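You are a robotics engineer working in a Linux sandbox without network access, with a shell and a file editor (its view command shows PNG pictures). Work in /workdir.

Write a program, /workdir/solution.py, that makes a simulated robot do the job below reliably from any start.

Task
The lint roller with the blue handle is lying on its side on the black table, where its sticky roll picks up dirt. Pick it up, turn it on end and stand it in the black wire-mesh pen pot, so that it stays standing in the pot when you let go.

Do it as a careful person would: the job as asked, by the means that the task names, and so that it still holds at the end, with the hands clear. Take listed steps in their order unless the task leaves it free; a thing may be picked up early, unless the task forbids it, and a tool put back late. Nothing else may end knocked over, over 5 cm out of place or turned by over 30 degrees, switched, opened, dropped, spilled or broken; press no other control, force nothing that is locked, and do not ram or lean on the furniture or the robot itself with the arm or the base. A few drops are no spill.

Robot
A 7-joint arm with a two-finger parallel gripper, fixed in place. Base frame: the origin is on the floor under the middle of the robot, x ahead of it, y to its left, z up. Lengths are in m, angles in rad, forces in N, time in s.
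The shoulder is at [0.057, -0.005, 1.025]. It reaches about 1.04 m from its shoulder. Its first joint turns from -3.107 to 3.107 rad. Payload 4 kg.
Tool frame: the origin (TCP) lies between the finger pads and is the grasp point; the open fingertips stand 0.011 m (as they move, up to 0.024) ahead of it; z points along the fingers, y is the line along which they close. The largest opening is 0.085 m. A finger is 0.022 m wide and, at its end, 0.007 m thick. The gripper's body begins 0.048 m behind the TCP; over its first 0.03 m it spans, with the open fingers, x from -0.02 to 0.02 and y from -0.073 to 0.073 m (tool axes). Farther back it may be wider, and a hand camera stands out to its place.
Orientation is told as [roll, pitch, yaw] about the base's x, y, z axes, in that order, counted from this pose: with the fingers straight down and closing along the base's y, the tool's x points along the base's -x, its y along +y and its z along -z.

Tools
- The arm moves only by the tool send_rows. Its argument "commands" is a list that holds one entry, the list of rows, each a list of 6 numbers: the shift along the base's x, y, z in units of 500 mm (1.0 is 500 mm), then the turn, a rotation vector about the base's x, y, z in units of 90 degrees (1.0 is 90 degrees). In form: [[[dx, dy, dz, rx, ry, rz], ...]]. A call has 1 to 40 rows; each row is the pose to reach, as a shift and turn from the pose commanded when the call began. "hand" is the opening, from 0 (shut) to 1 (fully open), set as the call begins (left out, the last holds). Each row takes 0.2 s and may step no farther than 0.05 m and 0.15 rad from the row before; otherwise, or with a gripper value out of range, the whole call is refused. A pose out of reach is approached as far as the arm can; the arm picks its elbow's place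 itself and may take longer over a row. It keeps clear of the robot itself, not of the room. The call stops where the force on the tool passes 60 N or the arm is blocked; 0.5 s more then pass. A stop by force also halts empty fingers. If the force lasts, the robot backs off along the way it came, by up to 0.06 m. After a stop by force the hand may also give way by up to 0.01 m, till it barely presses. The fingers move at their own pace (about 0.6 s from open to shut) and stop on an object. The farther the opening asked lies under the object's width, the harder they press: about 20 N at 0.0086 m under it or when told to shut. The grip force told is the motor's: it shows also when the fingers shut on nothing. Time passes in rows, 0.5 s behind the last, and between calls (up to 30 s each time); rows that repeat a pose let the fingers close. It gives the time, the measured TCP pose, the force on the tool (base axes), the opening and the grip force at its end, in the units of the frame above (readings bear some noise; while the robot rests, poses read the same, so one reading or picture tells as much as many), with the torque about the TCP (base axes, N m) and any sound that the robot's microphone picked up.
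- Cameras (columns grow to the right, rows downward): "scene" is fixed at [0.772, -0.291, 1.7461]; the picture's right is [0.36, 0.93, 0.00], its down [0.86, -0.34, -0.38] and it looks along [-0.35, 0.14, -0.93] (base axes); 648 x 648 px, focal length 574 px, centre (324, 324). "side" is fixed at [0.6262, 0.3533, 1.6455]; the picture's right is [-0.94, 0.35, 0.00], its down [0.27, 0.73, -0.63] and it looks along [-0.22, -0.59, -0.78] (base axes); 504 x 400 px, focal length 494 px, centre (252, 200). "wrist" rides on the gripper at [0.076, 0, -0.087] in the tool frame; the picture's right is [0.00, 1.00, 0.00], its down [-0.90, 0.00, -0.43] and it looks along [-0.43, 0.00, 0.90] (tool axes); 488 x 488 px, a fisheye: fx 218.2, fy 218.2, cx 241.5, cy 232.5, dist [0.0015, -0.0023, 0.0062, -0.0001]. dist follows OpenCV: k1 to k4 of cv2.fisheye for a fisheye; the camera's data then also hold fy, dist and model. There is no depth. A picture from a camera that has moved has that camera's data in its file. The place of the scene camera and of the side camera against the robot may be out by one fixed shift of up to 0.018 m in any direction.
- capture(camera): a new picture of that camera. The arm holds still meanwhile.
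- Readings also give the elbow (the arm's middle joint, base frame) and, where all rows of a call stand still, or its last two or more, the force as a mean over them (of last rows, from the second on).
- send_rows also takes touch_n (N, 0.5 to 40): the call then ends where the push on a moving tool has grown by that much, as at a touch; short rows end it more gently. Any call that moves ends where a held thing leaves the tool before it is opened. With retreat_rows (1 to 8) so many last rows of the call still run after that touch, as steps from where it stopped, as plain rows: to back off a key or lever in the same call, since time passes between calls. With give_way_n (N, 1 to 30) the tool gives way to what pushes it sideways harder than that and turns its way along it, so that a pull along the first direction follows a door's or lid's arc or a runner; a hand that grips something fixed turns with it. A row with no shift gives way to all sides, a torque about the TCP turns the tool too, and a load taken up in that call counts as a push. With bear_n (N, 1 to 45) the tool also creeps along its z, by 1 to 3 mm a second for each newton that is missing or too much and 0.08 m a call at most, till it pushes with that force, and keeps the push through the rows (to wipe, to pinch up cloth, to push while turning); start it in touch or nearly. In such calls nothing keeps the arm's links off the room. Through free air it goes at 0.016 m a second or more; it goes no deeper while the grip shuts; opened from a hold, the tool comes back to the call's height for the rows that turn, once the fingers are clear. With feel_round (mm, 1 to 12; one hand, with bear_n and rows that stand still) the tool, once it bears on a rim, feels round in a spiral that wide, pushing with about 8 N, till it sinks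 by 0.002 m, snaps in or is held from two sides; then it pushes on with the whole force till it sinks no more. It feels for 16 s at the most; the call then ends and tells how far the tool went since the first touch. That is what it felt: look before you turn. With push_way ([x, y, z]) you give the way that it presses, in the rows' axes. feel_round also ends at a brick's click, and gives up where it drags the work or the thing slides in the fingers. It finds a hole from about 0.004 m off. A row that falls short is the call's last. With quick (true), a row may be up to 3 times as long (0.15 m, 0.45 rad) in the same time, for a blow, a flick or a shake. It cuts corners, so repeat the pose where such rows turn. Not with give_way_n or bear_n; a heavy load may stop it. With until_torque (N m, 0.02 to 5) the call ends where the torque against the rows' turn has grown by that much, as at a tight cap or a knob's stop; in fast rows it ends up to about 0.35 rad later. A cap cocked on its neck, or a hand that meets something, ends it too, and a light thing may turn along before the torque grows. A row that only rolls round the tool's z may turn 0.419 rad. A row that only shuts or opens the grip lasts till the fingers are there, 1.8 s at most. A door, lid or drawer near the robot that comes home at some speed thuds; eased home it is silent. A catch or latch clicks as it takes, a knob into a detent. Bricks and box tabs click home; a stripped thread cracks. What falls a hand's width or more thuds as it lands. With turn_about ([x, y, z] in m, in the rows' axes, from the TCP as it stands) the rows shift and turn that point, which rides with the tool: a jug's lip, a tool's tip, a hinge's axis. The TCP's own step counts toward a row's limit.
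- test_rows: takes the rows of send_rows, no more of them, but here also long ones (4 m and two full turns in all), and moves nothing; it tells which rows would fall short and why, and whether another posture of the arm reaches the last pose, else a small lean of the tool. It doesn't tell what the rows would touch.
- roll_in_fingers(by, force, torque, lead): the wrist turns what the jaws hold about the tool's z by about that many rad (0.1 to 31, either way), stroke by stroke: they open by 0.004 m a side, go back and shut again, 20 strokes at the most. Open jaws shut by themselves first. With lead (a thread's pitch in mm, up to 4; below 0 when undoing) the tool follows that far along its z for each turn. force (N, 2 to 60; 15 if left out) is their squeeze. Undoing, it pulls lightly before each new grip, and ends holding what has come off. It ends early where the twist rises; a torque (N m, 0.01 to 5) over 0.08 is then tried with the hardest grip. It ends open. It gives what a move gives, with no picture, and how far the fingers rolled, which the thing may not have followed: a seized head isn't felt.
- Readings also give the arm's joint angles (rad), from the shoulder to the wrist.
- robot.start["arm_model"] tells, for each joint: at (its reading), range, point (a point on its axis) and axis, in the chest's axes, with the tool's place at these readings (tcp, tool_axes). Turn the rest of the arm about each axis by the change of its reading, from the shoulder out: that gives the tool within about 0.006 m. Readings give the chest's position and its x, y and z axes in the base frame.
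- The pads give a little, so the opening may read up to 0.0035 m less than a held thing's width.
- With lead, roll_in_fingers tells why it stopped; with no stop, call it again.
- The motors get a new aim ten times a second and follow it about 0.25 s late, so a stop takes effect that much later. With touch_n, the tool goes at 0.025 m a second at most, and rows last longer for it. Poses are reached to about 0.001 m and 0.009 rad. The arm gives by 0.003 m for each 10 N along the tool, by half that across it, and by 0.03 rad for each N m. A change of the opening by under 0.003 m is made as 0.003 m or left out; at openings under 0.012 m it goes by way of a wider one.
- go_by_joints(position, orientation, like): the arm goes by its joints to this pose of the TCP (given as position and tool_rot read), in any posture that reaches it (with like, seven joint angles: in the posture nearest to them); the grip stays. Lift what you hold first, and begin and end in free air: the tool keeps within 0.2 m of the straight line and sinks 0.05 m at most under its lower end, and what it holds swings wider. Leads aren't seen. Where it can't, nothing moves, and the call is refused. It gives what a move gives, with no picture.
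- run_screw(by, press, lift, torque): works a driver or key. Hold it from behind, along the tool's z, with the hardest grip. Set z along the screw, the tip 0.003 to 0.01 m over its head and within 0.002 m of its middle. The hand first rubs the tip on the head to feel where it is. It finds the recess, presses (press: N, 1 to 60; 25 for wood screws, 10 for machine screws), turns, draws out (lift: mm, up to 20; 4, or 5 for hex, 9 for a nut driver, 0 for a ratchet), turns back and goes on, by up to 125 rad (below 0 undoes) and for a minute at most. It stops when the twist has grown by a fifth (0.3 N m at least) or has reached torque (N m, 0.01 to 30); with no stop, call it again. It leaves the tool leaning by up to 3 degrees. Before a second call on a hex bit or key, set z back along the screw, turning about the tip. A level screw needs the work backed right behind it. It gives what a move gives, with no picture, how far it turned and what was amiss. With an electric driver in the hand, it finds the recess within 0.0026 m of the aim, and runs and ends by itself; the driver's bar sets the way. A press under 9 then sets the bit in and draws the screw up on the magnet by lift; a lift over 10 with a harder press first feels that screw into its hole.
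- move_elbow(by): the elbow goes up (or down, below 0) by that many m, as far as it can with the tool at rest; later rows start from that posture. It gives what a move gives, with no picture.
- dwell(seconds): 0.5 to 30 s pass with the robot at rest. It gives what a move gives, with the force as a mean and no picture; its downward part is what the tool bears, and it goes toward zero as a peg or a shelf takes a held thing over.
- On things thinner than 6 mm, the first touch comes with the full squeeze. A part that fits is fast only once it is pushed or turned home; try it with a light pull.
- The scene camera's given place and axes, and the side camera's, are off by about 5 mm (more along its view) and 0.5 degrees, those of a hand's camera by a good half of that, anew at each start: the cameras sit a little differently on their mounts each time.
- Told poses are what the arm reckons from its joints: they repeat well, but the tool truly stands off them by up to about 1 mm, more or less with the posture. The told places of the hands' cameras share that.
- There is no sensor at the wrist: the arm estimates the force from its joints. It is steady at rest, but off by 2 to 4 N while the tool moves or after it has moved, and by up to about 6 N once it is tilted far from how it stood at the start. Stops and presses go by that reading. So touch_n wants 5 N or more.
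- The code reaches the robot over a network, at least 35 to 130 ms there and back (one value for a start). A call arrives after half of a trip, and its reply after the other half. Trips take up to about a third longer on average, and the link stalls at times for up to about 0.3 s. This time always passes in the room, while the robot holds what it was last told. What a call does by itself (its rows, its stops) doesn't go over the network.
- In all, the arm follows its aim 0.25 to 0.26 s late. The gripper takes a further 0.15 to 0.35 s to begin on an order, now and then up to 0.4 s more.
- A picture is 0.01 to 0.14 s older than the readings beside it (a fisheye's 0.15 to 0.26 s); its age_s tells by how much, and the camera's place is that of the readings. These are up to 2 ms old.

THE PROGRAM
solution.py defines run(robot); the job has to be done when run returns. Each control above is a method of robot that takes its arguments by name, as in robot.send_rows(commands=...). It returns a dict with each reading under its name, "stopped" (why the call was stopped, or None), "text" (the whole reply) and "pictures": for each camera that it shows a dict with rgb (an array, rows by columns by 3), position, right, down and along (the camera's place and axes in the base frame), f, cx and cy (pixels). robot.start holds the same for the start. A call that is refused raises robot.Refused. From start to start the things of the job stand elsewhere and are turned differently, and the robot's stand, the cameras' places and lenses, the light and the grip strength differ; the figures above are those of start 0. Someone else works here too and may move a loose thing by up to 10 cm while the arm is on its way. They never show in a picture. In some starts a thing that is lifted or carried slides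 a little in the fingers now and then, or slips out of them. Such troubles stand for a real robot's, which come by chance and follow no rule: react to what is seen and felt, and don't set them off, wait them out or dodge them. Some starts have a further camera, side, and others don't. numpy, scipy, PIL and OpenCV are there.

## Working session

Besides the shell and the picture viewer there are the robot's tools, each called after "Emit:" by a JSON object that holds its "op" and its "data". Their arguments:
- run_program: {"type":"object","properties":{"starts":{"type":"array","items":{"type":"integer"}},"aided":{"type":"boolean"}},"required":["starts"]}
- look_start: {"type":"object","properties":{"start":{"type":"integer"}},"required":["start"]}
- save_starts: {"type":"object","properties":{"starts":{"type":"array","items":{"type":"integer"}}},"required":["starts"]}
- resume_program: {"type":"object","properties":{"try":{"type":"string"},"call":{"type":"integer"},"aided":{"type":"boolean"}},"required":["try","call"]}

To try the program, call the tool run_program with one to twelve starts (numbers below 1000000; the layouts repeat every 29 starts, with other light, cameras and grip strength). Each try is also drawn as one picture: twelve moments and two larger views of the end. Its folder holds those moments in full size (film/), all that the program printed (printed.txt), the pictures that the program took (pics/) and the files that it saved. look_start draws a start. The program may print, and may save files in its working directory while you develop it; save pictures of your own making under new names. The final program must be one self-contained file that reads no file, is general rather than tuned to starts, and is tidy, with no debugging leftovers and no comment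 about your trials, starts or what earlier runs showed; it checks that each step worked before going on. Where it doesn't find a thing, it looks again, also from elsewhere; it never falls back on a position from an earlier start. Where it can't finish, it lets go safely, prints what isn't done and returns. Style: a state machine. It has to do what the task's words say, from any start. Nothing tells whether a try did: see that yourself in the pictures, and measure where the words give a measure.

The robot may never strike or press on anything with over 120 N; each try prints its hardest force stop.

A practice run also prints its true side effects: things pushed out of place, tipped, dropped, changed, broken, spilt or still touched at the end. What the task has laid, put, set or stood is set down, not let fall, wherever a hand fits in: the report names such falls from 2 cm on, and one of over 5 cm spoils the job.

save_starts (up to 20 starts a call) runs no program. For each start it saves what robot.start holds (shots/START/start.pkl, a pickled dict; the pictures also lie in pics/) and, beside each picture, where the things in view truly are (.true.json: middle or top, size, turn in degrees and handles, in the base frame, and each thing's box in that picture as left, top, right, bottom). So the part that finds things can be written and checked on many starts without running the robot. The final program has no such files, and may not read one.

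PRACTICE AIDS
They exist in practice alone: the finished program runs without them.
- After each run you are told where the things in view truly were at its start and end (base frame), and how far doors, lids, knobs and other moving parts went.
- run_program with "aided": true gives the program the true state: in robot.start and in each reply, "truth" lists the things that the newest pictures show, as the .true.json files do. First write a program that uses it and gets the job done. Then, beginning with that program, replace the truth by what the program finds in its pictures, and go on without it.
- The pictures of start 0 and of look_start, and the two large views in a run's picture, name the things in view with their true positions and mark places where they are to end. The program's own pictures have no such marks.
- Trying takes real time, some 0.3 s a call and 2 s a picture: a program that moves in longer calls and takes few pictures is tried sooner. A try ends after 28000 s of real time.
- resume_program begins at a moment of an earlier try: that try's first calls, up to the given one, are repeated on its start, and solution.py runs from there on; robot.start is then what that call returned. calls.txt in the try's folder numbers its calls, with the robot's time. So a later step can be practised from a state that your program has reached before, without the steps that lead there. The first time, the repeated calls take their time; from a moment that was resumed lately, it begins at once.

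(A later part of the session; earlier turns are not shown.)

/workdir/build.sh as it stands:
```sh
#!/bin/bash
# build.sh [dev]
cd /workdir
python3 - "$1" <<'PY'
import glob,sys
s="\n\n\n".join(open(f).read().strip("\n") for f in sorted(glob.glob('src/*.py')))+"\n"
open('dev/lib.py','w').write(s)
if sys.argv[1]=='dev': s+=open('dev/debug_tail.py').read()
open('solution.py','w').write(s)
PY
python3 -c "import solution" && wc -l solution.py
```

Emit:
{"op": "resume_program", "data": {"try": "035_start7", "call": 50, "aided": true}}

```text
start 7: the program ran to its end; ended at 182 s after 61 calls; force stops 0; side effects: none; picture: runs/038_start7/film.png
truly, at the start (base frame, m): lint roller middle [0.865, -0.084, 0.786], turned 91.0 degrees; pen pot middle [0.475, -0.084, 0.809], turned -131.0 degrees
truly, at the end (base frame, m): lint roller middle [0.473, -0.094, 0.872], turned 78.0 degrees; pen pot middle [0.474, -0.089, 0.809], turned -131.0 degrees; sticky roll middle [0.473, -0.094, 0.818], turned to 65.2 degrees (shut 0.0, open 360.0); wave transfer middle [0.765, 0.145, 0.76], its own corners [[0.72, 0.199, 0.76], [0.711, 0.1, 0.76], [0.81, 0.091, 0.76], [0.819, 0.19, 0.76]], 100% lying open
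truly, parts that move: sticky roll turns from 0 (shut) to 360 (open) degrees: 0 at the start, -9.5 to 65.9 on the way, 65.2 at the end
Done: the lint roller stands in the pen pot.
surv appr insp insp appr insp take rela lay_ appr insp take lift upen carr alig alig lowe seat rele veri t 181.6
```

```bash
cd /workdir && ./build.sh && head -48 runs/038_start7/trace.txt | cut -c1-180
```

```text
1503 solution.py
SURVEY 
      find_resting_roller scene [ 0.445 -0.007  0.786] [0.431 0.902 0.   ] ERR [-41.3   6.2 -56.7] ax 38.7
      find_pot scene ok score 0.71 at [ 0.452 -0.085] ERR [-22.    4.3]
      find_pot wrist ok score 0.49 at [ 0.474 -0.094] ERR [-0.5 -5.2]
      find_potted_roller wrist None
      find_resting_roller wrist None
      find_propped_roller wrist [ 0.486 -0.017  0.842] [ 0.148  0.803 -0.577] ERR [-0.  -3.7 -1.2] ax 1.6
APPROACH 
   #1 go_by_joints  {} t 94.4 p [ 0.484 -0.029  1.065] F [1.5, 0.4, 1.1] w 0.0415 0.0 q [0.31 0.44 0.01 1.42 0.53 1.6  1.02]  
INSPECT 
      find_propped_roller wrist [ 0.486 -0.017  0.842] [ 0.147  0.8   -0.582] ERR [ 0.3 -3.6 -0.8] ax 1.2
   #4 send_rows 22 {} t 99.9 p [ 0.484 -0.028  1.065] F [2.0, 0.2, -1.6] w 0.0415 0.0 q [ 0.5   0.44  0.3   1.42  0.44  1.56 -0.39]  
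      mount_error [ 4.2 -1.1 -4.7]
      find_pot wrist ok score 0.55 at [ 0.47  -0.092] ERR [-4.5 -2.7]
   #6 send_rows 22 {} t 105.0 p [ 0.483 -0.03   1.065] F [0.0, 0.8, -1.3] w 0.0415 0.0 q [ 0.3   0.44 -0.01  1.42  0.53  1.61  1.02]  
INSPECT 
      find_propped_roller wrist [ 0.487 -0.01   0.843] [ 0.141  0.793 -0.593] ERR [0.8 2.7 0.2] ax 0.4
      find_pot wrist ok score 0.68 at [ 0.475 -0.089] ERR [ 1.  -0.2]
APPROACH 
   #8 go_by_joints  {} t 106.8 p [ 0.485 -0.02   1.067] F [-0.2, -0.5, -0.7] w 0.0415 0.1 q [ 0.33  0.45 -0.01  1.4   0.55  1.63  1.  ]  
INSPECT 
      find_propped_roller wrist [ 0.487 -0.01   0.843] [ 0.146  0.792 -0.593] ERR [0.6 2.8 0.2] ax 0.5
      find_pot wrist ok score 0.66 at [ 0.474 -0.089] ERR [0.  0.3]
TAKE lean 0 bank 0 face 1 pot 0
   #11 send_rows 5 {'hand': 0.49411764705882355} t 109.0 p [ 0.485 -0.02   1.067] F [-0.2, -0.7, -0.7] w 0.0415 0.1 q [ 0.33  0.45 -0.01  1.4   0.54  1.63  1.  ]  
   #12 send_rows 8 {} t 111.1 p [ 0.479 -0.052  0.932] F [1.8, 0.0, 0.6] w 0.0415 0.0 q [0.28 0.56 0.01 1.69 0.6  1.26 0.82]  
      find_propped_roller wrist [ 0.486 -0.01   0.844] [ 0.143  0.787 -0.6  ] ERR [0.  2.9 0.7] ax 0.2
      find_pot wrist None score 0.24 at [ 0.473 -0.091] ERR [-1.  -2.2]
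      find_pot scene ok score 0.74 at [ 0.452 -0.085] ERR [-22.    4.3]
   #15 send_rows 11 {'touch_n': 8} t 114.6 p [ 0.474 -0.078  0.898] F [0.3, 0.3, -0.5] w 0.0415 0.0 q [0.24 0.6  0.03 1.76 0.63 1.14 0.79]  
   #16 send_rows 5 {'hand': 0.0} t 116.7 p [ 0.473 -0.078  0.898] F [0.1, 0.9, -0.8] w 0.026 26.9 q [0.25 0.6  0.02 1.77 0.64 1.14 0.79]  
      find_held_roller station -87.6 lean -0.5 side 0.7 off -2.2 ERRfoot [0.8 4.6 2.7] ax 0.8
RELAY 
   #19 send_rows 24 {} t 122.9 p [0.622 0.147 0.848] F [-0.2, -1.0, 1.6] w 0.0257 26.7 q [ 0.06  0.86 -0.38  1.25  0.32  1.09  1.45]  
LAY_DOWN 
   #20 send_rows 22 {'touch_n': 6} t 127.8 p [0.622 0.147 0.79 ] F [-0.3, -1.3, 1.4] w 0.0257 27.0 q [ 0.07  0.94 -0.35  1.3   0.34  0.97  1.43]  
   #21 send_rows 5 {'hand': 0.49411764705882355} t 129.8 p [0.622 0.147 0.79 ] F [-0.5, -0.8, 0.9] w 0.0425 0.1 q [ 0.07  0.93 -0.35  1.3   0.34  0.97  1.43]  
   #22 send_rows 7 {} t 131.7 p [0.622 0.147 0.84 ] F [2.5, 0.1, 0.7] w 0.0425 0.1 q [ 0.07  0.87 -0.37  1.26  0.32  1.07  1.45]  
   #23 send_rows 10 {} t 134.2 p [0.622 0.147 1.03 ] F [-0.2, -1.8, 0.2] w 0.0425 0.0 q [ 0.09  0.72 -0.41  0.9   0.26  1.56  1.52]  
      find_propped_roller wrist None
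      find_resting_roller wrist [0.592 0.23  0.786] [-0.325  0.946  0.   ] ERR [-1.4  1.7  0.3] ax 0.4
APPROACH 
   #25 go_by_joints  {} t 137.7 p [0.62  0.145 0.961] F [1.2, 0.9, -0.1] w 0.0425 0.0 q [-0.05  0.85 -0.04  1.   -0.54  1.54  2.02]  
INSPECT 
      find_propped_roller wrist None
      find_resting_roller wrist [0.593 0.228 0.786] [-0.324  0.946  0.   ] ERR [ 0.1 -0.3  0.3] ax 0.5
      find_pot wrist None score 0.10 at [ 0.347 -0.003] ERR [-127.    86.3]
      find_pot scene ok score 0.29 at [ 0.452 -0.085] ERR [-22.5   4.3]
```

View /workdir/runs/038_start7/film.png

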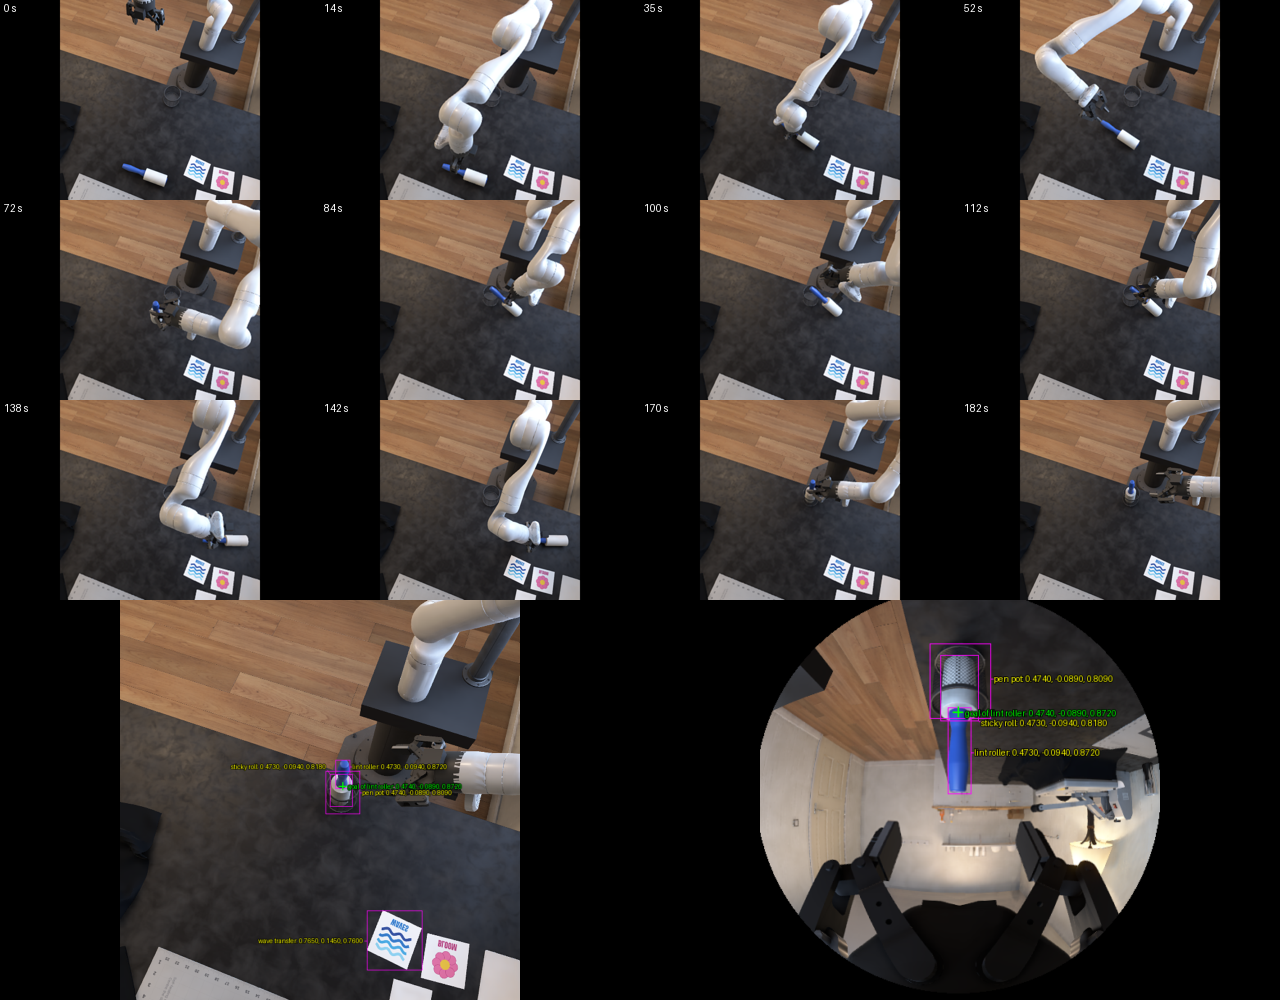

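```bash
cd /workdir && wc -l solution.py && awk 'length>120' solution.py | wc -l && python -m pyflakes solution.py 2>&1 | head; grep -n "open(\|imwrite\|pickle\|truth\|debug\|TODO\|np.save" solution.py | head; sed -n 1,400p solution.py
```

```text
1503 solution.py
0
python3.13: No module named pyflakes
"""Stand the lint roller in the wire-mesh pen pot.

The roller is taken by the neck of its handle, turned on end and set down on the
end cap of its roll.  Where it lies so that the arm cannot take it that way, it
is first laid down again nearer and better turned.  The fixed cameras give rough
places; all that needs care is measured with the wrist camera.

Lengths are in m and angles in rad.  A tool frame is a 3 x 3 matrix whose columns
are the tool's axes.  A roller's axis points from the handle to the roll, and a
station is a distance along that axis from the roller's middle.
"""
import itertools
from collections import Counter, namedtuple
from enum import Enum

import cv2
import numpy as np
from scipy import ndimage
from scipy.signal import fftconvolve
from scipy.spatial.transform import Rotation, Slerp

UP = np.array([0.0, 0.0, 1.0])
TABLE_Z = 0.76

HANDLE_STATIONS = (-0.1068, -0.072, -0.022, 0.0027)
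HANDLE_RADII = (0.0103, 0.0137, 0.0097, 0.0152)
ROLL_START, ROLL_END, ROLL_RADIUS = 0.003, 0.1045, 0.0263
HALF_LENGTH = 0.108
MID_HANDLE = 0.06
LYING_Z, STANDING_Z = TABLE_Z + ROLL_RADIUS, TABLE_Z + HALF_LENGTH

POT_RADIUS = 0.040
POT_RIM_Z = TABLE_Z + 0.098
POT_FLOOR_Z = TABLE_Z + 0.004
POT_WIRE = 0.002

Pose = namedtuple("Pose", "position tool")
Roller = namedtuple("Roller", "middle axis")


# ---------------------------------------------------------------- geometry

def length(vectors):
    return np.linalg.norm(vectors, axis=-1)


def unit(vectors):
    return vectors / np.maximum(length(vectors), 1e-9)[..., None]


def level(angles):
    """Horizontal unit vectors with these headings."""
    return np.stack([np.cos(angles), np.sin(angles), np.zeros_like(angles)], -1)


def heading(vectors):
    return np.arctan2(vectors[..., 1], vectors[..., 0])


def turn(vectors):
    """Rotation matrices of rotation vectors."""
    vectors = np.asarray(vectors, float)
    return Rotation.from_rotvec(vectors.reshape(-1, 3)).as_matrix().reshape(vectors.shape + (3,))


def inverted(frames):
    return np.swapaxes(frames, -1, -2)


def turn_between(first, second):
    """Rotation vectors that take the first frames to the second."""
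    relative = second @ inverted(first)
    return Rotation.from_matrix(relative.reshape(-1, 3, 3)).as_rotvec().reshape(relative.shape[:-1])


def rotated(frames, vectors):
    return (frames @ np.asarray(vectors, float)[..., None])[..., 0]


def combinations(*ranges):
    """One array for each range; together they run through all combinations."""
    return np.array(list(itertools.product(*ranges)), float).T


def chosen(group, index):
    """One or some of the many poses, rollers or grips that a group holds."""
    return type(group)(*(member[index] for member in group))


def plane_grid(centre, reach, step, height):
    """A square of points on a level plane; the first index runs along x."""
    offsets = np.arange(-round(reach / step), round(reach / step) + 1) * step
    x, y = np.meshgrid(centre[0] + offsets, centre[1] + offsets, indexing="ij")
    return np.stack([x, y, np.full_like(x, height)], -1)


def ramp(values, low, high):
    return np.clip((values - low) / (high - low), 0.0, 1.0)


def roller_radius(stations):
    return np.where(stations < ROLL_START, np.interp(stations, HANDLE_STATIONS, HANDLE_RADII), ROLL_RADIUS)


def spine(roller):
    """Points along the roller's axis, on a new last-but-one index."""
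    stations = np.linspace(-HALF_LENGTH, HALF_LENGTH, 7)[:, None]
    return roller.middle[..., None, :] + stations * roller.axis[..., None, :]


def foot_of(roller):
    return roller.middle + HALF_LENGTH * roller.axis


def pitch_of(roller):
    """How steeply the handle rises from the roll."""
    return np.arctan2(-roller.axis[..., 2], length(roller.axis[..., :2]))


def on_table(place, bearing, pitch):
    """The roller with its middle over `place`, its roll on the table and its handle raised by `pitch`."""
    cos, sin = np.cos(pitch)[..., None], np.sin(pitch)[..., None]
    height = TABLE_Z + ROLL_RADIUS * cos + ROLL_END * sin
    return Roller(place * (1, 1, 0) + height * UP, cos * level(bearing) - sin * UP)


def is_standing(roller):
    return bool(np.all(roller.axis[..., 2] < -0.87))


def displacement(first, second):
    """How far any part of a roller lies from the same part of another."""
    return length(spine(first) - spine(second)).max()


def gap_to_roller(points, roller):
    """Distance of points from the roller's surface, negative inside."""
    offsets = points - roller.middle
    along = (offsets * roller.axis).sum(-1)
    across = length(offsets - along[..., None] * roller.axis)
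    gaps = []
    for start, end, radius in ((-HALF_LENGTH, ROLL_START, np.interp(along, HANDLE_STATIONS, HANDLE_RADII)),
                               (ROLL_START, HALF_LENGTH, ROLL_RADIUS)):
        past, beside = np.maximum(start - along, along - end), across - radius
        gaps.append(np.hypot(np.maximum(past, 0), np.maximum(beside, 0)) + np.minimum(np.maximum(past, beside), 0))
    return np.minimum(*gaps)


def gap_to_pot(points, pot):
    """Distance of points from the cylinder that holds the pot."""
    beside = length(points[..., :2] - pot[:2]) - POT_RADIUS - POT_WIRE
    above = points[..., 2] - POT_RIM_Z
    return np.hypot(np.maximum(beside, 0), np.maximum(above, 0))


def in_tool(roller, pose):
    return Roller(pose.tool.T @ (roller.middle - pose.position), pose.tool.T @ roller.axis)


def in_base(held, pose):
    return Roller(pose.position + rotated(pose.tool, held.middle), rotated(pose.tool, held.axis))


# ---------------------------------------------------------------- pictures

class View:
    """One picture with its camera.  A wrist picture also knows the hand that is in it."""

    def __init__(self, camera, picture, hand=None, opening=0.0):
        self.camera, self.picture = camera, picture
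        self.hand, self.opening = hand, opening
        self.position = np.array(picture["position"], float)
        self.axes = np.array([picture["right"], picture["down"], picture["along"]], float)
        self.fisheye = picture.get("model") == "fisheye"
        red, green, blue = np.moveaxis(np.asarray(picture["rgb"], np.float32), -1, 0)
        self.grey = (red + green + blue) / 3
        self.light = (red + green) / 2
        self.blueness = blue - self.light
        self.blue = ramp(self.blueness / (np.minimum(blue, 190) + 25), 0.20, 0.36)
        self.white = ramp(np.minimum(np.minimum(red, green), blue), 75, 125)
        self.warm = ramp((red - blue) / (red + 25), 0.14, 0.28)

    def project(self, points):
        x, y, z = np.moveaxis((points - self.position) @ self.axes.T, -1, 0)
        if self.fisheye:
            off_axis = np.hypot(x, y) + 1e-12
            angle = np.arctan2(off_axis, z)
            scale = angle * np.polyval([*self.picture["dist"][::-1], 1.0], angle ** 2) / off_axis
        else:
            scale = 1 / np.maximum(z, 1e-6)
        f = self.picture["f"]
        return np.stack([self.picture["cx"] - 0.5 + f * scale * x,
                         self.picture["cy"] - 0.5 + self.picture.get("fy", f) * scale * y], -1)

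    @staticmethod
    def sample(image, pixels):
        return ndimage.map_coordinates(image, [pixels[..., 1], pixels[..., 0]], order=1, mode="nearest")

    def sees(self, points):
        """Which points lie in the picture and are not behind the hand."""
        pixels = self.project(points)
        seen = ((pixels > 2) & (pixels < np.array(self.grey.shape[::-1]) - 3)).all(-1)
        seen &= unit(points - self.position) @ self.axes[2] > np.cos(1.08)
        if self.hand is not None:
            eye = (self.position - self.hand.position) @ self.hand.tool
            rays = (points - self.position) @ self.hand.tool
            for face, tip in ((0.02, -0.008), (0.011, 0.027), (-0.011, 0.027), (-0.02, -0.008)):
                share = (face - eye[0]) / np.minimum(rays[..., 0], -1e-9)
                side, ahead = np.abs(eye[1] + share * rays[..., 1]), eye[2] + share * rays[..., 2]
                past_pad = side - self.opening / 2
                finger = (past_pad > -0.002) & (past_pad < 0.018 - 0.7 * np.minimum(ahead, 0))
                seen &= ~((share < 1) & ((ahead < -0.045) | finger & (ahead < tip)))
        return seen

    def behind(self, points, roller):
        """Which points the roller hides."""
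        rays = unit(points - self.position)
        hidden = np.zeros(points.shape[:-1], bool)
        for station in np.linspace(-HALF_LENGTH, HALF_LENGTH - 0.015, 18):
            ball = roller.middle + station * roller.axis - self.position
            hidden |= ball @ ball - (rays @ ball) ** 2 < (roller_radius(station) + 0.005) ** 2
        return hidden


# ---------------------------------------------------------------- finding the roller

def roller_likeness(view, middles, axes):
    """For each pose, from -1 to 1: is there a blue handle with a white roll on it?"""
    sideways = unit(np.cross(axes, middles - view.position))

    def share(image, stations, spread, margin):
        station, side = combinations(stations, spread)
        offset = side * (roller_radius(station) + margin)
        points = middles[:, None] + station[:, None] * axes[:, None] + offset[:, None] * sideways[:, None]
        return ((2 * view.sample(image, view.project(points)) - 1) * view.sees(points)).mean(1)

    handle, roll = np.linspace(-0.1, -0.008, 9), np.linspace(0.022, 0.095, 5)
    return (0.30 * share(view.blue, handle, (-0.6, 0, 0.6), 0)
            - 0.15 * share(view.blue, handle, (-1, 1), 0.006)
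            - 0.08 * share(view.blue, (-0.128, -0.121), (-0.5, 0.5), 0)
            + 0.30 * share(view.white, roll, (-0.75, 0, 0.75), 0)
            - 0.11 * share(view.white, roll, (-1, 1), 0.006)
            - 0.06 * share(view.white, (0.135, 0.145), (-0.5, 0.5), 0))


def likeliest(view, middles, axes):
    scores = roller_likeness(view, middles, axes)
    best = scores.argmax()
    return Roller(middles[best], axes[best]), scores[best]


def roller_outline(view, roller):
    """Points of the roller's outline, with their tangents, outward directions and whether they are blue."""
    eye = view.position - roller.middle
    eye_station = eye @ roller.axis
    toward = eye - eye_station * roller.axis
    distance, toward = length(toward), unit(toward)
    sideways = np.cross(roller.axis, toward)
    parts = []

    def add(stations, radii, angles, tangent, outward, blue):
        radial = np.cos(angles)[:, None] * toward + np.sin(angles)[:, None] * sideways
        points = roller.middle + stations[:, None] * roller.axis + radii[:, None] * radial
        parts.append((points, tangent(radial), outward(radial), np.full(len(points), blue)))

    for blue, stations in ((True, np.linspace(-0.102, -0.004, 22)), (False, np.linspace(0.008, 0.1, 20))):
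        radii = roller_radius(stations)
        for side in (-1, 1):
            add(stations, radii, side * np.arccos(np.minimum(radii / distance, 1)),
                lambda radial: np.broadcast_to(roller.axis, radial.shape), lambda radial: radial, blue)

    def add_arc(station, radius, facing, near, blue):
        angles = np.linspace(-1.0, 1.0, 11) + (0 if near else np.pi)
        add(np.full(11, station), np.full(11, radius), angles,
            lambda radial: np.cross(roller.axis, radial),
            lambda radial: np.broadcast_to(facing * roller.axis, radial.shape), blue)

    add_arc(HANDLE_STATIONS[0], HANDLE_RADII[0], -1, eye_station > HANDLE_STATIONS[0], True)
    add_arc(ROLL_END, ROLL_RADIUS, 1, eye_station < ROLL_END, False)
    if eye_station < ROLL_START:
        add_arc(HANDLE_STATIONS[-1], HANDLE_RADII[-1], 1, True, True)
    else:
        add_arc(ROLL_START, ROLL_RADIUS, -1, True, False)
    return [np.concatenate(part) for part in zip(*parts)]


def outline_edges(view, roller, reach):
    """Match the outline to the picture's edges, up to `reach` pixels away.

    Gives the outline points, the edge pixels, the normals there and how clear each edge is (0 to 1).
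    """
    points, tangents, outward, blue = roller_outline(view, roller)
    pixels = view.project(points)
    normals = unit(view.project(points + 1e-4 * tangents) - pixels)[:, ::-1] * (1, -1)
    normals *= np.sign((normals * (view.project(points + 1e-4 * outward) - pixels)).sum(1))[:, None]
    offsets = np.arange(-reach - 2, reach + 2.1, 0.25)
    lines = pixels[:, None] + offsets[:, None] * normals[:, None]
    profiles = np.where(blue[:, None], view.sample(view.blueness, lines), view.sample(view.light, lines))
    falls = -ndimage.gaussian_filter1d(profiles, 3.0, axis=1, order=1, mode="nearest") * 4
    falls[blue] *= view.sample(view.blue, lines[blue] - 2 * normals[blue, None])
    falls[~blue] = np.maximum(falls[~blue], -0.6 * falls[~blue])
    peaks = falls == ndimage.maximum_filter1d(falls, 9, axis=1)
    best = (peaks * np.tanh(falls / 12) * np.exp(-0.5 * (offsets / reach) ** 2)).argmax(1)
    near = np.abs(offsets - offsets[best, None]) < 1.6
    weights = np.maximum(falls, 0) ** 2 * near + 1e-9
    shifts = (weights * offsets).sum(1) / weights.sum(1)
    clear = ramp(falls[np.arange(len(best)), best], 1.5, 6.0) * view.sees(points)
    return points, pixels + shifts[:, None] * normals, normals, clear


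def fit_roller(views, model, spreads, reaches=(8, 5, 3, 2, 2)):
    """Fit the roller's outline to the edges in some views.

    `model(values, view)` gives the roller as that view has it; the values start at zero and are
    expected within `spreads`.  Gives the values and the share of the visible outline that fits.
    """
    spreads = np.array(spreads, float)
    values, support = np.zeros(len(spreads)), 0.0
    for reach in reaches:
        matches = [outline_edges(view, model(values, view), reach) for view in views]
        clear = np.concatenate([match[3] for match in matches])
        anchors = [model(values, view) for view in views]

        def misses(trial):
            parts = []
            for view, anchor, (points, edges, normals, _) in zip(views, anchors, matches):
                roller = model(trial, view)
                moved = roller.middle + (points - anchor.middle) @ turn(np.cross(anchor.axis, roller.axis)).T
                parts.append(((view.project(moved) - edges) * normals).sum(1))
            return np.concatenate(parts)

        for _ in range(4):
            miss = misses(values)
            slopes = np.stack([(misses(values + step) - miss) / 1e-3 for step in 1e-3 * np.diag(spreads)], 1)
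            weights = clear / (1 + (miss / (0.3 * reach)) ** 2)
            normal = slopes.T @ (weights[:, None] * slopes) + np.eye(len(spreads))
            values = values - spreads * np.linalg.solve(normal, slopes.T @ (weights * miss) + values / spreads)
        visible = sum(view.sees(match[0]).sum() for view, match in zip(views, matches))
        support = (clear * (np.abs(misses(values)) < 1.3)).sum() / max(visible, 60)
    return values, support


def shifted_on_table(roller, x, y, swing):
    return Roller(roller.middle + (x, y, 0.0), turn(swing * UP) @ roller.axis)


def refit_resting_roller(view, rough):
    """The roller on the table, measured exactly, if it is near `rough`; else None."""
    found, best = None, 0.6
    for shift in (0.0, -0.006, 0.006, -0.012, 0.012):
        start = Roller(rough.middle + shift * level(heading(rough.axis)), rough.axis)
        values, support = fit_roller([view], lambda values, _: shifted_on_table(start, *values), (0.01, 0.01, 0.1))
        if support > best:
            found, best = shifted_on_table(start, *values), support
    return found


def blue_spots(view, centre, reach, height):
    """Points at this height that are seen in the midst of something blue and as thick as the handle."""
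    grid = plane_grid(centre, reach, 0.003, height)
    blue = (view.sample(view.blue, view.project(grid)) > 0.5) & view.sees(grid)
    thick = ndimage.binary_erosion(ndimage.binary_closing(blue, iterations=3), iterations=2)
    spots = grid[::2, ::2][thick[::2, ::2]]
    return spots[::len(spots) // 400 + 1]


def find_resting_roller(view, centre, reach):
    """The roller lying or standing on the table within `reach` of `centre`, or None."""
    lying = LYING_Z, level(np.radians(np.arange(0, 360, 6))), 0.15
    standing = STANDING_Z + MID_HANDLE, -UP[None], 0.45
    for height, axes, least_score in (lying, standing):
        spots = blue_spots(view, centre, reach, height)
        if len(spots):
            middles = (spots[:, None] + MID_HANDLE * axes).reshape(-1, 3)
            rough, score = likeliest(view, middles, np.tile(axes, (len(spots), 1)))
            found = refit_resting_roller(view, rough) if score > least_score else None
            if found is not None:
                return found
    return None


def find_propped_roller(view, pot):
    """The roller with its roll on the table, leaning on the pot's rim from outside; or None."""
    bearings = np.radians(np.arange(0, 360, 6))
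    rim = pot + (POT_RIM_Z - TABLE_Z) * UP + POT_RADIUS * level(bearings)
    found, best = None, 0.0
    for pitch in np.radians(np.arange(26, 84, 6)):
        options = on_table(pot, bearings, pitch)
        spots = blue_spots(view, pot, 0.1, options.middle[2] + MID_HANDLE * np.sin(pitch))
        if not len(spots):
            continue
        middles = (spots[:, None] + MID_HANDLE * options.axis).reshape(-1, 3)
        rough, score = likeliest(view, middles, np.tile(options.axis, (len(spots), 1)))

        def model(values, _):
            return on_table(rough.middle + (*values[:2], 0.0), heading(rough.axis) + values[2], pitch + values[3])

        if score > 0.6:
            values, support = fit_roller([view], model, (0.01, 0.01, 0.1, 0.1))
            roller = model(values, view)
```

```bash
cd /workdir && sed -n 400,800p solution.py
```

```text
            roller = model(values, view)
            leans = abs(gap_to_roller(rim, roller).min()) < 0.012 and gap_to_pot(foot_of(roller), pot) > 0.02
            if leans and support > 0.75 and score + support > best:
                found, best = roller, score + support
    return found


def mount_error(views, roller):
    """How far the wrist camera sits off its told place (tool axes), from views of the resting roller."""
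    def model(values, view):
        true = shifted_on_table(roller, *values[3:])
        return Roller(true.middle - view.hand.tool @ values[:3], true.axis)

    values, support = fit_roller(views, model, (0.004, 0.004, 0.004, 0.01, 0.01, 0.05), (10, 8, 5, 3, 2, 2))
    return values[:3] if support > 0.55 and length(values[:3]) < 0.015 else None


def shifted_in_grip(held, slide, pivot, sink=0.0, aside=0.0, skew=0.0):
    """The held roller, slid along itself and pivoted between the pads, and a little displaced otherwise."""
    slide, pivot = np.asarray(slide)[..., None], np.asarray(pivot)[..., None]
    across = np.array([0.0, 1.0, 0.0])
    normal = np.cross(held.axis, across)
    axis = unit(np.cos(pivot) * held.axis + np.sin(pivot) * normal + skew * across)
    station = -held.middle @ held.axis
    grip = held.middle + station * held.axis + sink * normal + aside * across
    return Roller(grip + (slide - station) * axis, axis)


def find_held_roller(view, expected):
    """The roller in the fingers, in tool axes, allowing for its having slid or pivoted; or None."""
    starts, slides = [expected], np.arange(-0.02, 0.07, 0.002)
    for pivot in np.radians(np.arange(-24, 40, 4)) * np.sign(expected.axis[0]):
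        options = shifted_in_grip(expected, slides, np.full_like(slides, pivot))
        scores = roller_likeness(view, *in_base(options, view.hand))
        if scores.max() > 0:
            starts.append(chosen(options, scores.argmax()))
    found, best = None, 0.4
    for rough in starts:
        values, support = fit_roller([view], lambda values, _: in_base(shifted_in_grip(rough, *values), view.hand),
                                     (0.005, 0.05, 0.002, 0.001, 0.004), (12, 8, 5, 3, 2))
        held = shifted_in_grip(rough, *values)
        score = support - 0.06 * ramp(displacement(held, expected), 0.004, 0.012)
        if score > best:
            found, best = held, score
    return found


def find_potted_roller(view, pot):
    """The roller standing in the pot, upright or leaning on its wall; or None.  Only a slanting view can tell."""
    x, y, lean_x, lean_y = combinations(*[(-0.01, 0, 0.01)] * 2, *[np.arange(-0.24, 0.25, 0.04)] * 2)
    axes = unit(np.stack([lean_x, lean_y, -np.ones_like(x)], -1))
    feet = np.stack([pot[0] + x, pot[1] + y, np.full_like(x, POT_FLOOR_Z)], -1)
    rough, score = likeliest(view, feet - HALF_LENGTH * axes, axes)

    def model(values, _):
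        return Roller(rough.middle + values[:3], unit(rough.axis + (*values[3:], 0.0)))

    values, support = fit_roller([view], model, (0.005, 0.005, 0.005, 0.05, 0.05), (5, 3, 2, 2))
    slanting = length(unit(rough.middle - view.position)[:2]) > 0.45
    return model(values, view) if slanting and score > 0.55 and support > 0.4 else None


# ---------------------------------------------------------------- finding the pot

def ring_evidence(view, centre, reach, step, height, roller):
    """For each place of a square grid: how plainly a wire ring of the pot's size lies round it at this height.

    Gives the summed evidence and the share of the ring that could be seen.
    """
    half = int(np.ceil(POT_RADIUS / step)) + 2
    grid = plane_grid(centre, (round(reach / step) + half) * step, step, height)
    pixels = view.project(grid)
    pixel_size = length(np.append(centre[:2], height) - view.position) / view.picture["f"]
    blur = max(0.0014, 0.8 * pixel_size) / step
    grey = view.sample(view.grey, pixels)
    flat = blur ** 2 * ndimage.gaussian_filter(np.log(grey + 10), blur)
    xx, yy = (ndimage.correlate1d(flat, (1, -2, 1), axis) for axis in (0, 1))
    xy = np.gradient(np.gradient(flat, axis=0), axis=1)
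    seen = view.sees(grid)
    if roller is not None:
        seen &= ~view.behind(grid, roller)
    weight = seen / (np.sqrt(xx ** 2 + 2 * xy ** 2 + yy ** 2) + 0.015)
    pale = ramp(ndimage.uniform_filter(grey, round(0.02 / step)), 135, 185)
    dark = 1 - np.maximum(pale, view.sample(view.warm, pixels))
    x, y = np.mgrid[-half:half + 1, -half:half + 1]
    distance = np.maximum(np.hypot(x, y), 1e-9)
    ring = np.maximum(1 - np.abs(distance - POT_RADIUS / step), 0)
    ring /= ring.sum()
    evidence = sum(fftconvolve(-part * weight * dark, ring * factor / distance ** 2, "valid")
                   for part, factor in ((xx, x * x), (xy, 2 * x * y), (yy, y * y)))
    return evidence, fftconvolve(seen.astype(float), ring, "valid")


def pot_scores(view, centre, reach, step, roller):
    """For each place of a square grid: how plainly the rings of the pot's rim and foot show there."""
    rim, rim_seen = ring_evidence(view, centre, reach, step, POT_RIM_Z - POT_WIRE, roller)
    foot, foot_seen = ring_evidence(view, centre, reach, step, TABLE_Z + POT_WIRE, roller)
    return (rim + 0.6 * foot) / np.maximum(rim_seen + 0.6 * foot_seen, 1.0)


def pot_match(view, centre, reach, step, roller):
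    """The likeliest place of the pot within `reach` of `centre`, and its score."""
    scores = pot_scores(view, centre, reach, step, roller)
    best = np.unravel_index(scores.argmax(), scores.shape)
    return plane_grid(centre, reach, step, TABLE_Z)[best], scores[best]


def find_pot(view, centre, reach, roller=None):
    """The middle of the pot's foot within `reach` of `centre`, or None.

    The roller may hide part of it.  A fainter match will do if it lies right at `centre`.
    """
    place, _ = pot_match(view, centre, reach, 0.0015, roller)
    place, score = pot_match(view, place, 0.004, 0.0005, roller)
    return place if score > (0.27 if length((place - centre)[:2]) < 0.025 else 0.42) else None


def mesh_covers(view, roller):
    """Whether the pot's dark wires cross the white roll, as they do once it is well inside."""
    sideways = unit(np.cross(roller.axis, roller.middle - view.position))
    stations, sides = np.meshgrid(np.linspace(0.015, 0.085, 71), np.linspace(-0.5, 0.5, 7) * ROLL_RADIUS)
    points = roller.middle + stations[..., None] * roller.axis + sides[..., None] * sideways
    shades = np.log(view.sample(view.grey, view.project(points)) + 10)
    return np.abs(shades - ndimage.uniform_filter1d(shades, 21, axis=1)).mean() > 0.055


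# ---------------------------------------------------------------- the table

class TableMap:
    """Where the table is, where it is bare, and where the arm is known to have room."""

    REACH, STEP = 1.3, 0.01

    def __init__(self, views, roller, pot, hand):
        grid = plane_grid((0, 0), self.REACH, self.STEP, TABLE_Z)
        around = gap_to_roller(grid, roller)
        top, other = around < 0.04, np.zeros(around.shape, bool)
        for view in sorted(views, key=lambda view: view.hand is not None):
            pixels = view.project(grid)
            seen = view.sees(grid) & ~self.behind_robot(view, grid, pixels, hand)
            if not (seen & (around < 0.3)).any():
                continue
            grey = view.sample(ndimage.gaussian_filter(view.grey, 1.0), pixels)
            usual = np.percentile(grey[seen & (around < 0.3)], 40)
            dark = seen & (grey < 2 * usual) & (view.sample(view.warm, pixels) < 0.6)
            even = ndimage.morphological_gradient(np.log(grey + 10), 3) < 0.3
            seeds = (around < 0.04) | ndimage.binary_erosion(top, iterations=8)
            patches, _ = ndimage.label(ndimage.binary_opening(dark & even, iterations=2) | seeds)
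            top |= ndimage.binary_dilation(np.isin(patches, patches[seeds]), iterations=2, mask=dark)
            other |= seen & ~(dark & (grey > 0.45 * usual)) & ~view.behind(grid, roller)
        other &= (around > 0.06) | ndimage.binary_opening(other, np.ones((4, 4)))  # Not the roller's own fringe.
        top = ndimage.binary_fill_holes(top | (length(grid - pot) < POT_RADIUS))
        self.bare = self.depth_inside(top & ~other)
        self.top = self.depth_inside(self.hull(top))
        self.room = self.depth_inside(self.hull(top | (length(grid[..., :2]) < 0.4)))

    @staticmethod
    def behind_robot(view, grid, pixels, hand):
        """Where the robot's dark parts, the stand and the hand, could pass for the table."""
        rays = unit(grid - view.position)
        hidden = np.zeros(grid.shape[:-1], bool)
        balls = [(height * UP, 0.25) for height in np.linspace(0, 0.85, 6)]
        if view.hand is None:
            balls.append((hand.position - 0.06 * hand.tool[:, 2], 0.13))
        else:
            hidden |= pixels[..., 1] > view.picture["cy"] + 15
        for centre, radius in balls:
            ball = centre - view.position
            hidden |= ball @ ball - np.maximum(rays @ ball, 0) ** 2 < radius ** 2
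        return hidden

    @staticmethod
    def hull(mask):
        corners = cv2.convexHull(np.argwhere(mask)[:, ::-1].astype(np.int32))
        return cv2.fillConvexPoly(np.zeros(mask.shape, np.uint8), corners, 1) > 0

    def depth_inside(self, mask):
        """A function that tells how far points lie inside the mask (negative outside)."""
        depths = self.STEP * (ndimage.distance_transform_edt(mask) - ndimage.distance_transform_edt(~mask))
        return lambda points: ndimage.map_coordinates(
            depths, np.moveaxis(points[..., :2] + self.REACH, -1, 0) / self.STEP, order=1, mode="nearest")


# ---------------------------------------------------------------- kinematics

class Kinematics:
    """The arm's model, for many postures at once."""

    def __init__(self, start):
        model = start["arm_model"]
        chest, origin = np.array(start["chest axes"]).T, np.array(start["chest position"])
        self.limits = np.array(model["range"])
        self.points = np.array(model["point"]) @ chest.T + origin
        self.axes = unit(np.array(model["axis"]) @ chest.T)
        self.tcp = chest @ model["tcp"] + origin
        self.tool = Rotation.from_matrix(chest @ np.array(model["tool_axes"]).T).as_matrix()
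        points, axes, pose = self.forward(-np.array([model["at"]]))
        self.points, self.axes, self.tcp, self.tool = points[0], axes[0], pose.position[0], pose.tool[0]
        self.shoulder = np.array([*self.points[0, :2], self.points[1, 2]])
        self.upper_arm, self.forearm = np.diff(self.points[[1, 3, 5], 2])
        self.hand = self.tcp[2] - self.points[5, 2]
        self.reach = self.upper_arm + self.forearm

    def forward(self, joints):
        """The joints' points and axes, and the tool's pose."""
        rotation, shift = np.tile(np.eye(3), (len(joints), 1, 1)), np.zeros((len(joints), 3))
        points, axes = np.empty((2, len(joints), 7, 3))
        for j in range(7):
            points[:, j] = rotation @ self.points[j] + shift
            axes[:, j] = rotation @ self.axes[j]
            rotation = rotation @ turn(joints[:, j, None] * self.axes[j])
            shift = points[:, j] - rotation @ self.points[j]
        return points, axes, Pose(rotation @ self.tcp + shift, rotation @ self.tool)

    def to_wrist(self, pose):
        return pose.position - self.hand * pose.tool[..., 2] - self.shoulder

    def pulled_in(self, pose, margin=0.015):
        """The pose, moved level toward the shoulder if the wrist would be out of reach."""
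        wrist = self.to_wrist(pose)
        allowed = np.sqrt(np.maximum((self.reach - margin) ** 2 - wrist[..., 2] ** 2, 0))
        excess = np.maximum(length(wrist[..., :2]) - allowed, 0)
        return Pose(pose.position - excess[..., None] * level(heading(wrist)), pose.tool)

    def inverse(self, pose, wrist_side):
        """Elbow-up postures for poses; `wrist_side` (1 or -1) is the way that the wrist bends."""
        wrist = self.to_wrist(pose)
        distance, upper, lower = length(wrist), self.upper_arm, self.forearm
        elbow = np.arccos(np.clip((distance ** 2 - upper ** 2 - lower ** 2) / (2 * upper * lower), -1, 1))
        swing = heading(wrist)
        lean = np.arccos(wrist[:, 2] / distance) - np.arctan2(lower * np.sin(elbow), upper + lower * np.cos(elbow))
        forearm = turn(swing[:, None] * UP) @ turn((lean + elbow)[:, None] * (0, 1, 0))
        rest = inverted(forearm) @ pose.tool @ self.tool.T
        return np.stack([swing, lean, 0 * swing, elbow,
                         -np.arctan2(wrist_side * rest[:, 1, 2], wrist_side * rest[:, 0, 2]),
                         wrist_side * np.arccos(np.clip(rest[:, 2, 2], -1, 1)),
                         -np.arctan2(wrist_side * rest[:, 2, 1], -wrist_side * rest[:, 2, 0])], -1)

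    def strain(self, joints):
        """Zero for an easy posture, more near the joints' ends, infinite at them."""
        spare = np.minimum(joints - self.limits[:, 0], self.limits[:, 1] - joints)
        cost = 3 * (ramp(-spare, -0.4, -0.08) ** 2).sum(-1) + 3 * np.maximum(-joints[:, 1], 0)
        return np.where(spare.min(-1) < 0.08, np.inf, cost)

    def path_strain(self, joints, path):
        """The worst strain as the arm follows a path from these postures, with the least joint motion."""
        worst = np.zeros(len(joints))
        for goal in path:
            for _ in range(5):
                points, axes, pose = self.forward(joints)
                error = np.hstack([goal.position - pose.position, 0.3 * turn_between(pose.tool, goal.tool)])
                slopes = np.concatenate([np.cross(axes, pose.position[:, None] - points), 0.3 * axes], -1)
                damped = inverted(slopes) @ slopes + 2e-5 * np.eye(6)
                step = (slopes @ np.linalg.solve(damped, error[..., None]))[..., 0]
                joints = joints + step / np.maximum(length(step) / 0.4, 1)[:, None]
            worst = np.maximum(worst, np.where(length(error) < 0.003, self.strain(joints), np.inf))
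        return worst


# ---------------------------------------------------------------- planning

# The hand and wrist as balls: x, y, z in the tool frame, and radius.
HAND_BALLS = np.array([(0, side * y, z, radius) for side in (-1, 1) for y, z, radius in
                       ((0.027, 0.008, 0.016), (0.034, -0.025, 0.022), (0.042, -0.068, 0.028))]
                      + [(0, 0, -0.125, 0.045), (-0.045, 0, -0.106, 0.028), (0.083, 0, -0.104, 0.026),
                         (0.055, -0.025, -0.157, 0.03), (0.055, 0.025, -0.157, 0.03),
                         (0, 0, -0.19, 0.046), (0, 0, -0.25, 0.046), (0, 0, -0.31, 0.06)])
HAND_RADII = HAND_BALLS[:, 3]
GRASP_OPENING = 0.042
NECK = -0.027
BEST_LEAN = np.radians(35)
# How far a roller is lifted to be laid elsewhere: over bare table, and where the way passes other things.
LOW_LIFT, HIGH_LIFT = 0.018, 0.06
# The height of the carried roller's lowest point: over bare table, and over the pot or other things.
LOW_CARRY_Z, HIGH_CARRY_Z = TABLE_Z + 0.06, POT_RIM_Z + 0.025
# Where to hold the upright roller to see the pot: how far short of it, and how far aside.
LOOK_OFFSETS = ((0.0, 0.0), (0.04, 0.085), (0.04, -0.085), (0.0, 0.0), (0.12, 0.11), (0.12, -0.11))
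WITHDRAWAL = 0.11
# The headings with which the hand may hold the upright roller.
BEARINGS = np.radians(np.arange(0, 360, 10))
# Beyond this station the handle tapers toward its tip, and a grip is not to be trusted.
TAIL = -0.075

# A way to take the handle: `lean` points the fingers toward the roll; `bank` rolls the hand about
# a lying roller, or is its bearing toward a standing one; `facing` is 1 with the camera on the roll's
# side and -1 with it on the handle's; `shift` moves the grip from the neck toward the handle's tip.
Grip = namedtuple("Grip", "lean bank facing shift")
BEST_GRIP = Grip(BEST_LEAN, 0.0, 1.0, 0.0)
Grasp = namedtuple("Grasp", "grip joints for_pot")


def raised(pose, height):
    return Pose(pose.position + np.asarray(height)[..., None] * UP, pose.tool)


def backed(pose, distance):
    return Pose(pose.position - distance * pose.tool[..., 2], pose.tool)


def hand_balls(pose):
    return pose.position[..., None, :] + HAND_BALLS[:, :3] @ inverted(pose.tool)


def travel(first, second):
    """The length of a move, with three radians of turn counted as a metre."""
    return np.maximum(length(second.position - first.position), length(turn_between(first.tool, second.tool)) / 3)


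def grip_place(grip):
    """The station to grip and how far the TCP stays short of the axis, to clear the roll and the table."""
    cos, sin = np.cos(grip.lean), np.abs(np.sin(grip.lean))
    station = np.where(grip.lean >= 0, NECK - 0.005 * sin,
                       np.minimum(NECK, ROLL_START - 0.002 - (0.025 * sin + 0.02) / cos))
    short = np.where(grip.lean >= 0, 0.002, np.maximum(0.002, (0.029 + 0.02 * sin) / cos - 0.048))
    for opening, tip in ((GRASP_OPENING, 0.022), (0.022, 0.024)):
        depth = (ROLL_RADIUS - 0.0035 - (opening / 2 + 0.009) * np.abs(np.sin(grip.bank))) / np.cos(grip.bank)
        short = np.maximum(short, tip - (depth - 0.011 * sin) / cos)
    return station - grip.shift, short


def grasp_pose(roller, grip):
    lean, bank, facing, _ = (np.asarray(value)[..., None] for value in grip)
    if is_standing(roller):
        inward, grip = level(grip.bank), grip._replace(bank=0.0)
    else:
        inward = np.sin(bank) * np.cross(UP, roller.axis) - np.cos(bank) * UP
    inward = unit(inward - (inward * roller.axis).sum(-1, keepdims=True) * roller.axis)
    z = np.sin(lean) * roller.axis + np.cos(lean) * inward
    x = facing * (np.cos(lean) * roller.axis - np.sin(lean) * inward)
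    station, short = (np.asarray(value)[..., None] for value in grip_place(grip))
    return Pose(roller.middle + station * roller.axis - short * z, np.stack([x, np.cross(z, x), z], -1))


def possible_grips(roller):
    """Grips with the wrist's side, and what each costs as a grip for the pot and as one for relaying."""
    if is_standing(roller):
        *grips, wrist_side = combinations([BEST_LEAN], BEARINGS, [1], [0], (1, -1))
        return Grip(*grips), wrist_side, np.zeros(len(wrist_side)), np.full(len(wrist_side), np.inf)
    *grips, wrist_side = combinations(np.radians(np.arange(-45, 41, 5)), np.radians(np.arange(-45, 46, 5)),
                                      (1, -1), (0.0, 0.03, 0.06), (1, -1))
    lean, bank, facing, shift = grips = Grip(*grips)
    station, short = grip_place(grips)
    camera_low = facing * lean < np.radians(-21)
    shallow = short + 0.011 * np.abs(np.tan(lean)) > 0.0245
    costs = np.where(camera_low | shallow | (station < 0.012 - HALF_LENGTH), np.inf, 4 * np.abs(bank))
    suits_pot = (facing > 0) & (shift == 0) & (lean > np.radians(24)) & (np.abs(bank) < np.radians(16))
    return (grips, wrist_side, costs + np.where(suits_pot, 8 * np.abs(lean - BEST_LEAN), np.inf),
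            costs + 2 * np.abs(lean) + 150 * (NECK - station))


def upright_pose(held, foot, bearing):
    """The pose in which the held roller stands upright on `foot`, with the hand pointing along `bearing`."""
    side = unit((0, 1, 0) - held.axis[1] * held.axis)
    ahead = level(bearing)
    down = np.broadcast_to(-UP, ahead.shape)
    tool = np.stack([down, np.cross(ahead, down), ahead], -1) @ np.array([held.axis, side, np.cross(held.axis, side)])
    return Pose(foot - rotated(tool, foot_of(held)), tool)


def shortfall(gaps, wanted, least):
    """A cost that grows from 0 as a gap falls under `wanted`, and is infinite under `least`."""
    return np.where(gaps < least, np.inf, 3 * ramp(-gaps, -wanted, -least) ** 2)


def cheapest(costs, count):
    """The indices of up to `count` finite costs, the lowest first."""
    return np.argsort(costs)[:min(np.isfinite(costs).sum(), count)]


class Planner:
    """Chooses poses and postures that the arm can reach with room to spare."""

    def __init__(self, kinematics):
        self.kinematics = kinematics
        self.table = None
        self.pot, self.pot_doubt = None, 0.0

    def crowding(self, path, mind_pot=True):
        """The cost of the hand's nearness to the pot, the robot's stand and the edge of the known room."""
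        worst = 0.0
        for pose in path:
            balls, radii = hand_balls(pose), HAND_RADII
            stand = np.hypot(length(balls[..., :2] - self.kinematics.shoulder[:2]), np.maximum(balls[..., 2] - 1.0, 0))
            cost = shortfall((stand - radii).min(1), 0.22, 0.12)
            if self.table is not None:
                cost += 40 * np.maximum(0.13 - (self.table.room(balls) - radii).min(1), 0)
            if mind_pot and self.pot is not None:
                cost += shortfall((gap_to_pot(balls, self.pot) - radii).min(1) - self.pot_doubt, 0.035, 0.003)
            worst = np.maximum(worst, cost)
        return worst

    def hover_pose(self, grasp):
        return self.kinematics.pulled_in(raised(backed(grasp, 0.1), 0.09))

    def descent(self, grasp):
        """The way from hovering to the grasp and a little up again."""
        hover, ready = self.hover_pose(grasp), backed(grasp, 0.045)
        between = Pose((hover.position + ready.position) / 2, grasp.tool)
        return [hover, between, ready, grasp, raised(grasp, LOW_LIFT)]

    def grasp_costs(self, rollers, grips, wrist_sides):
```

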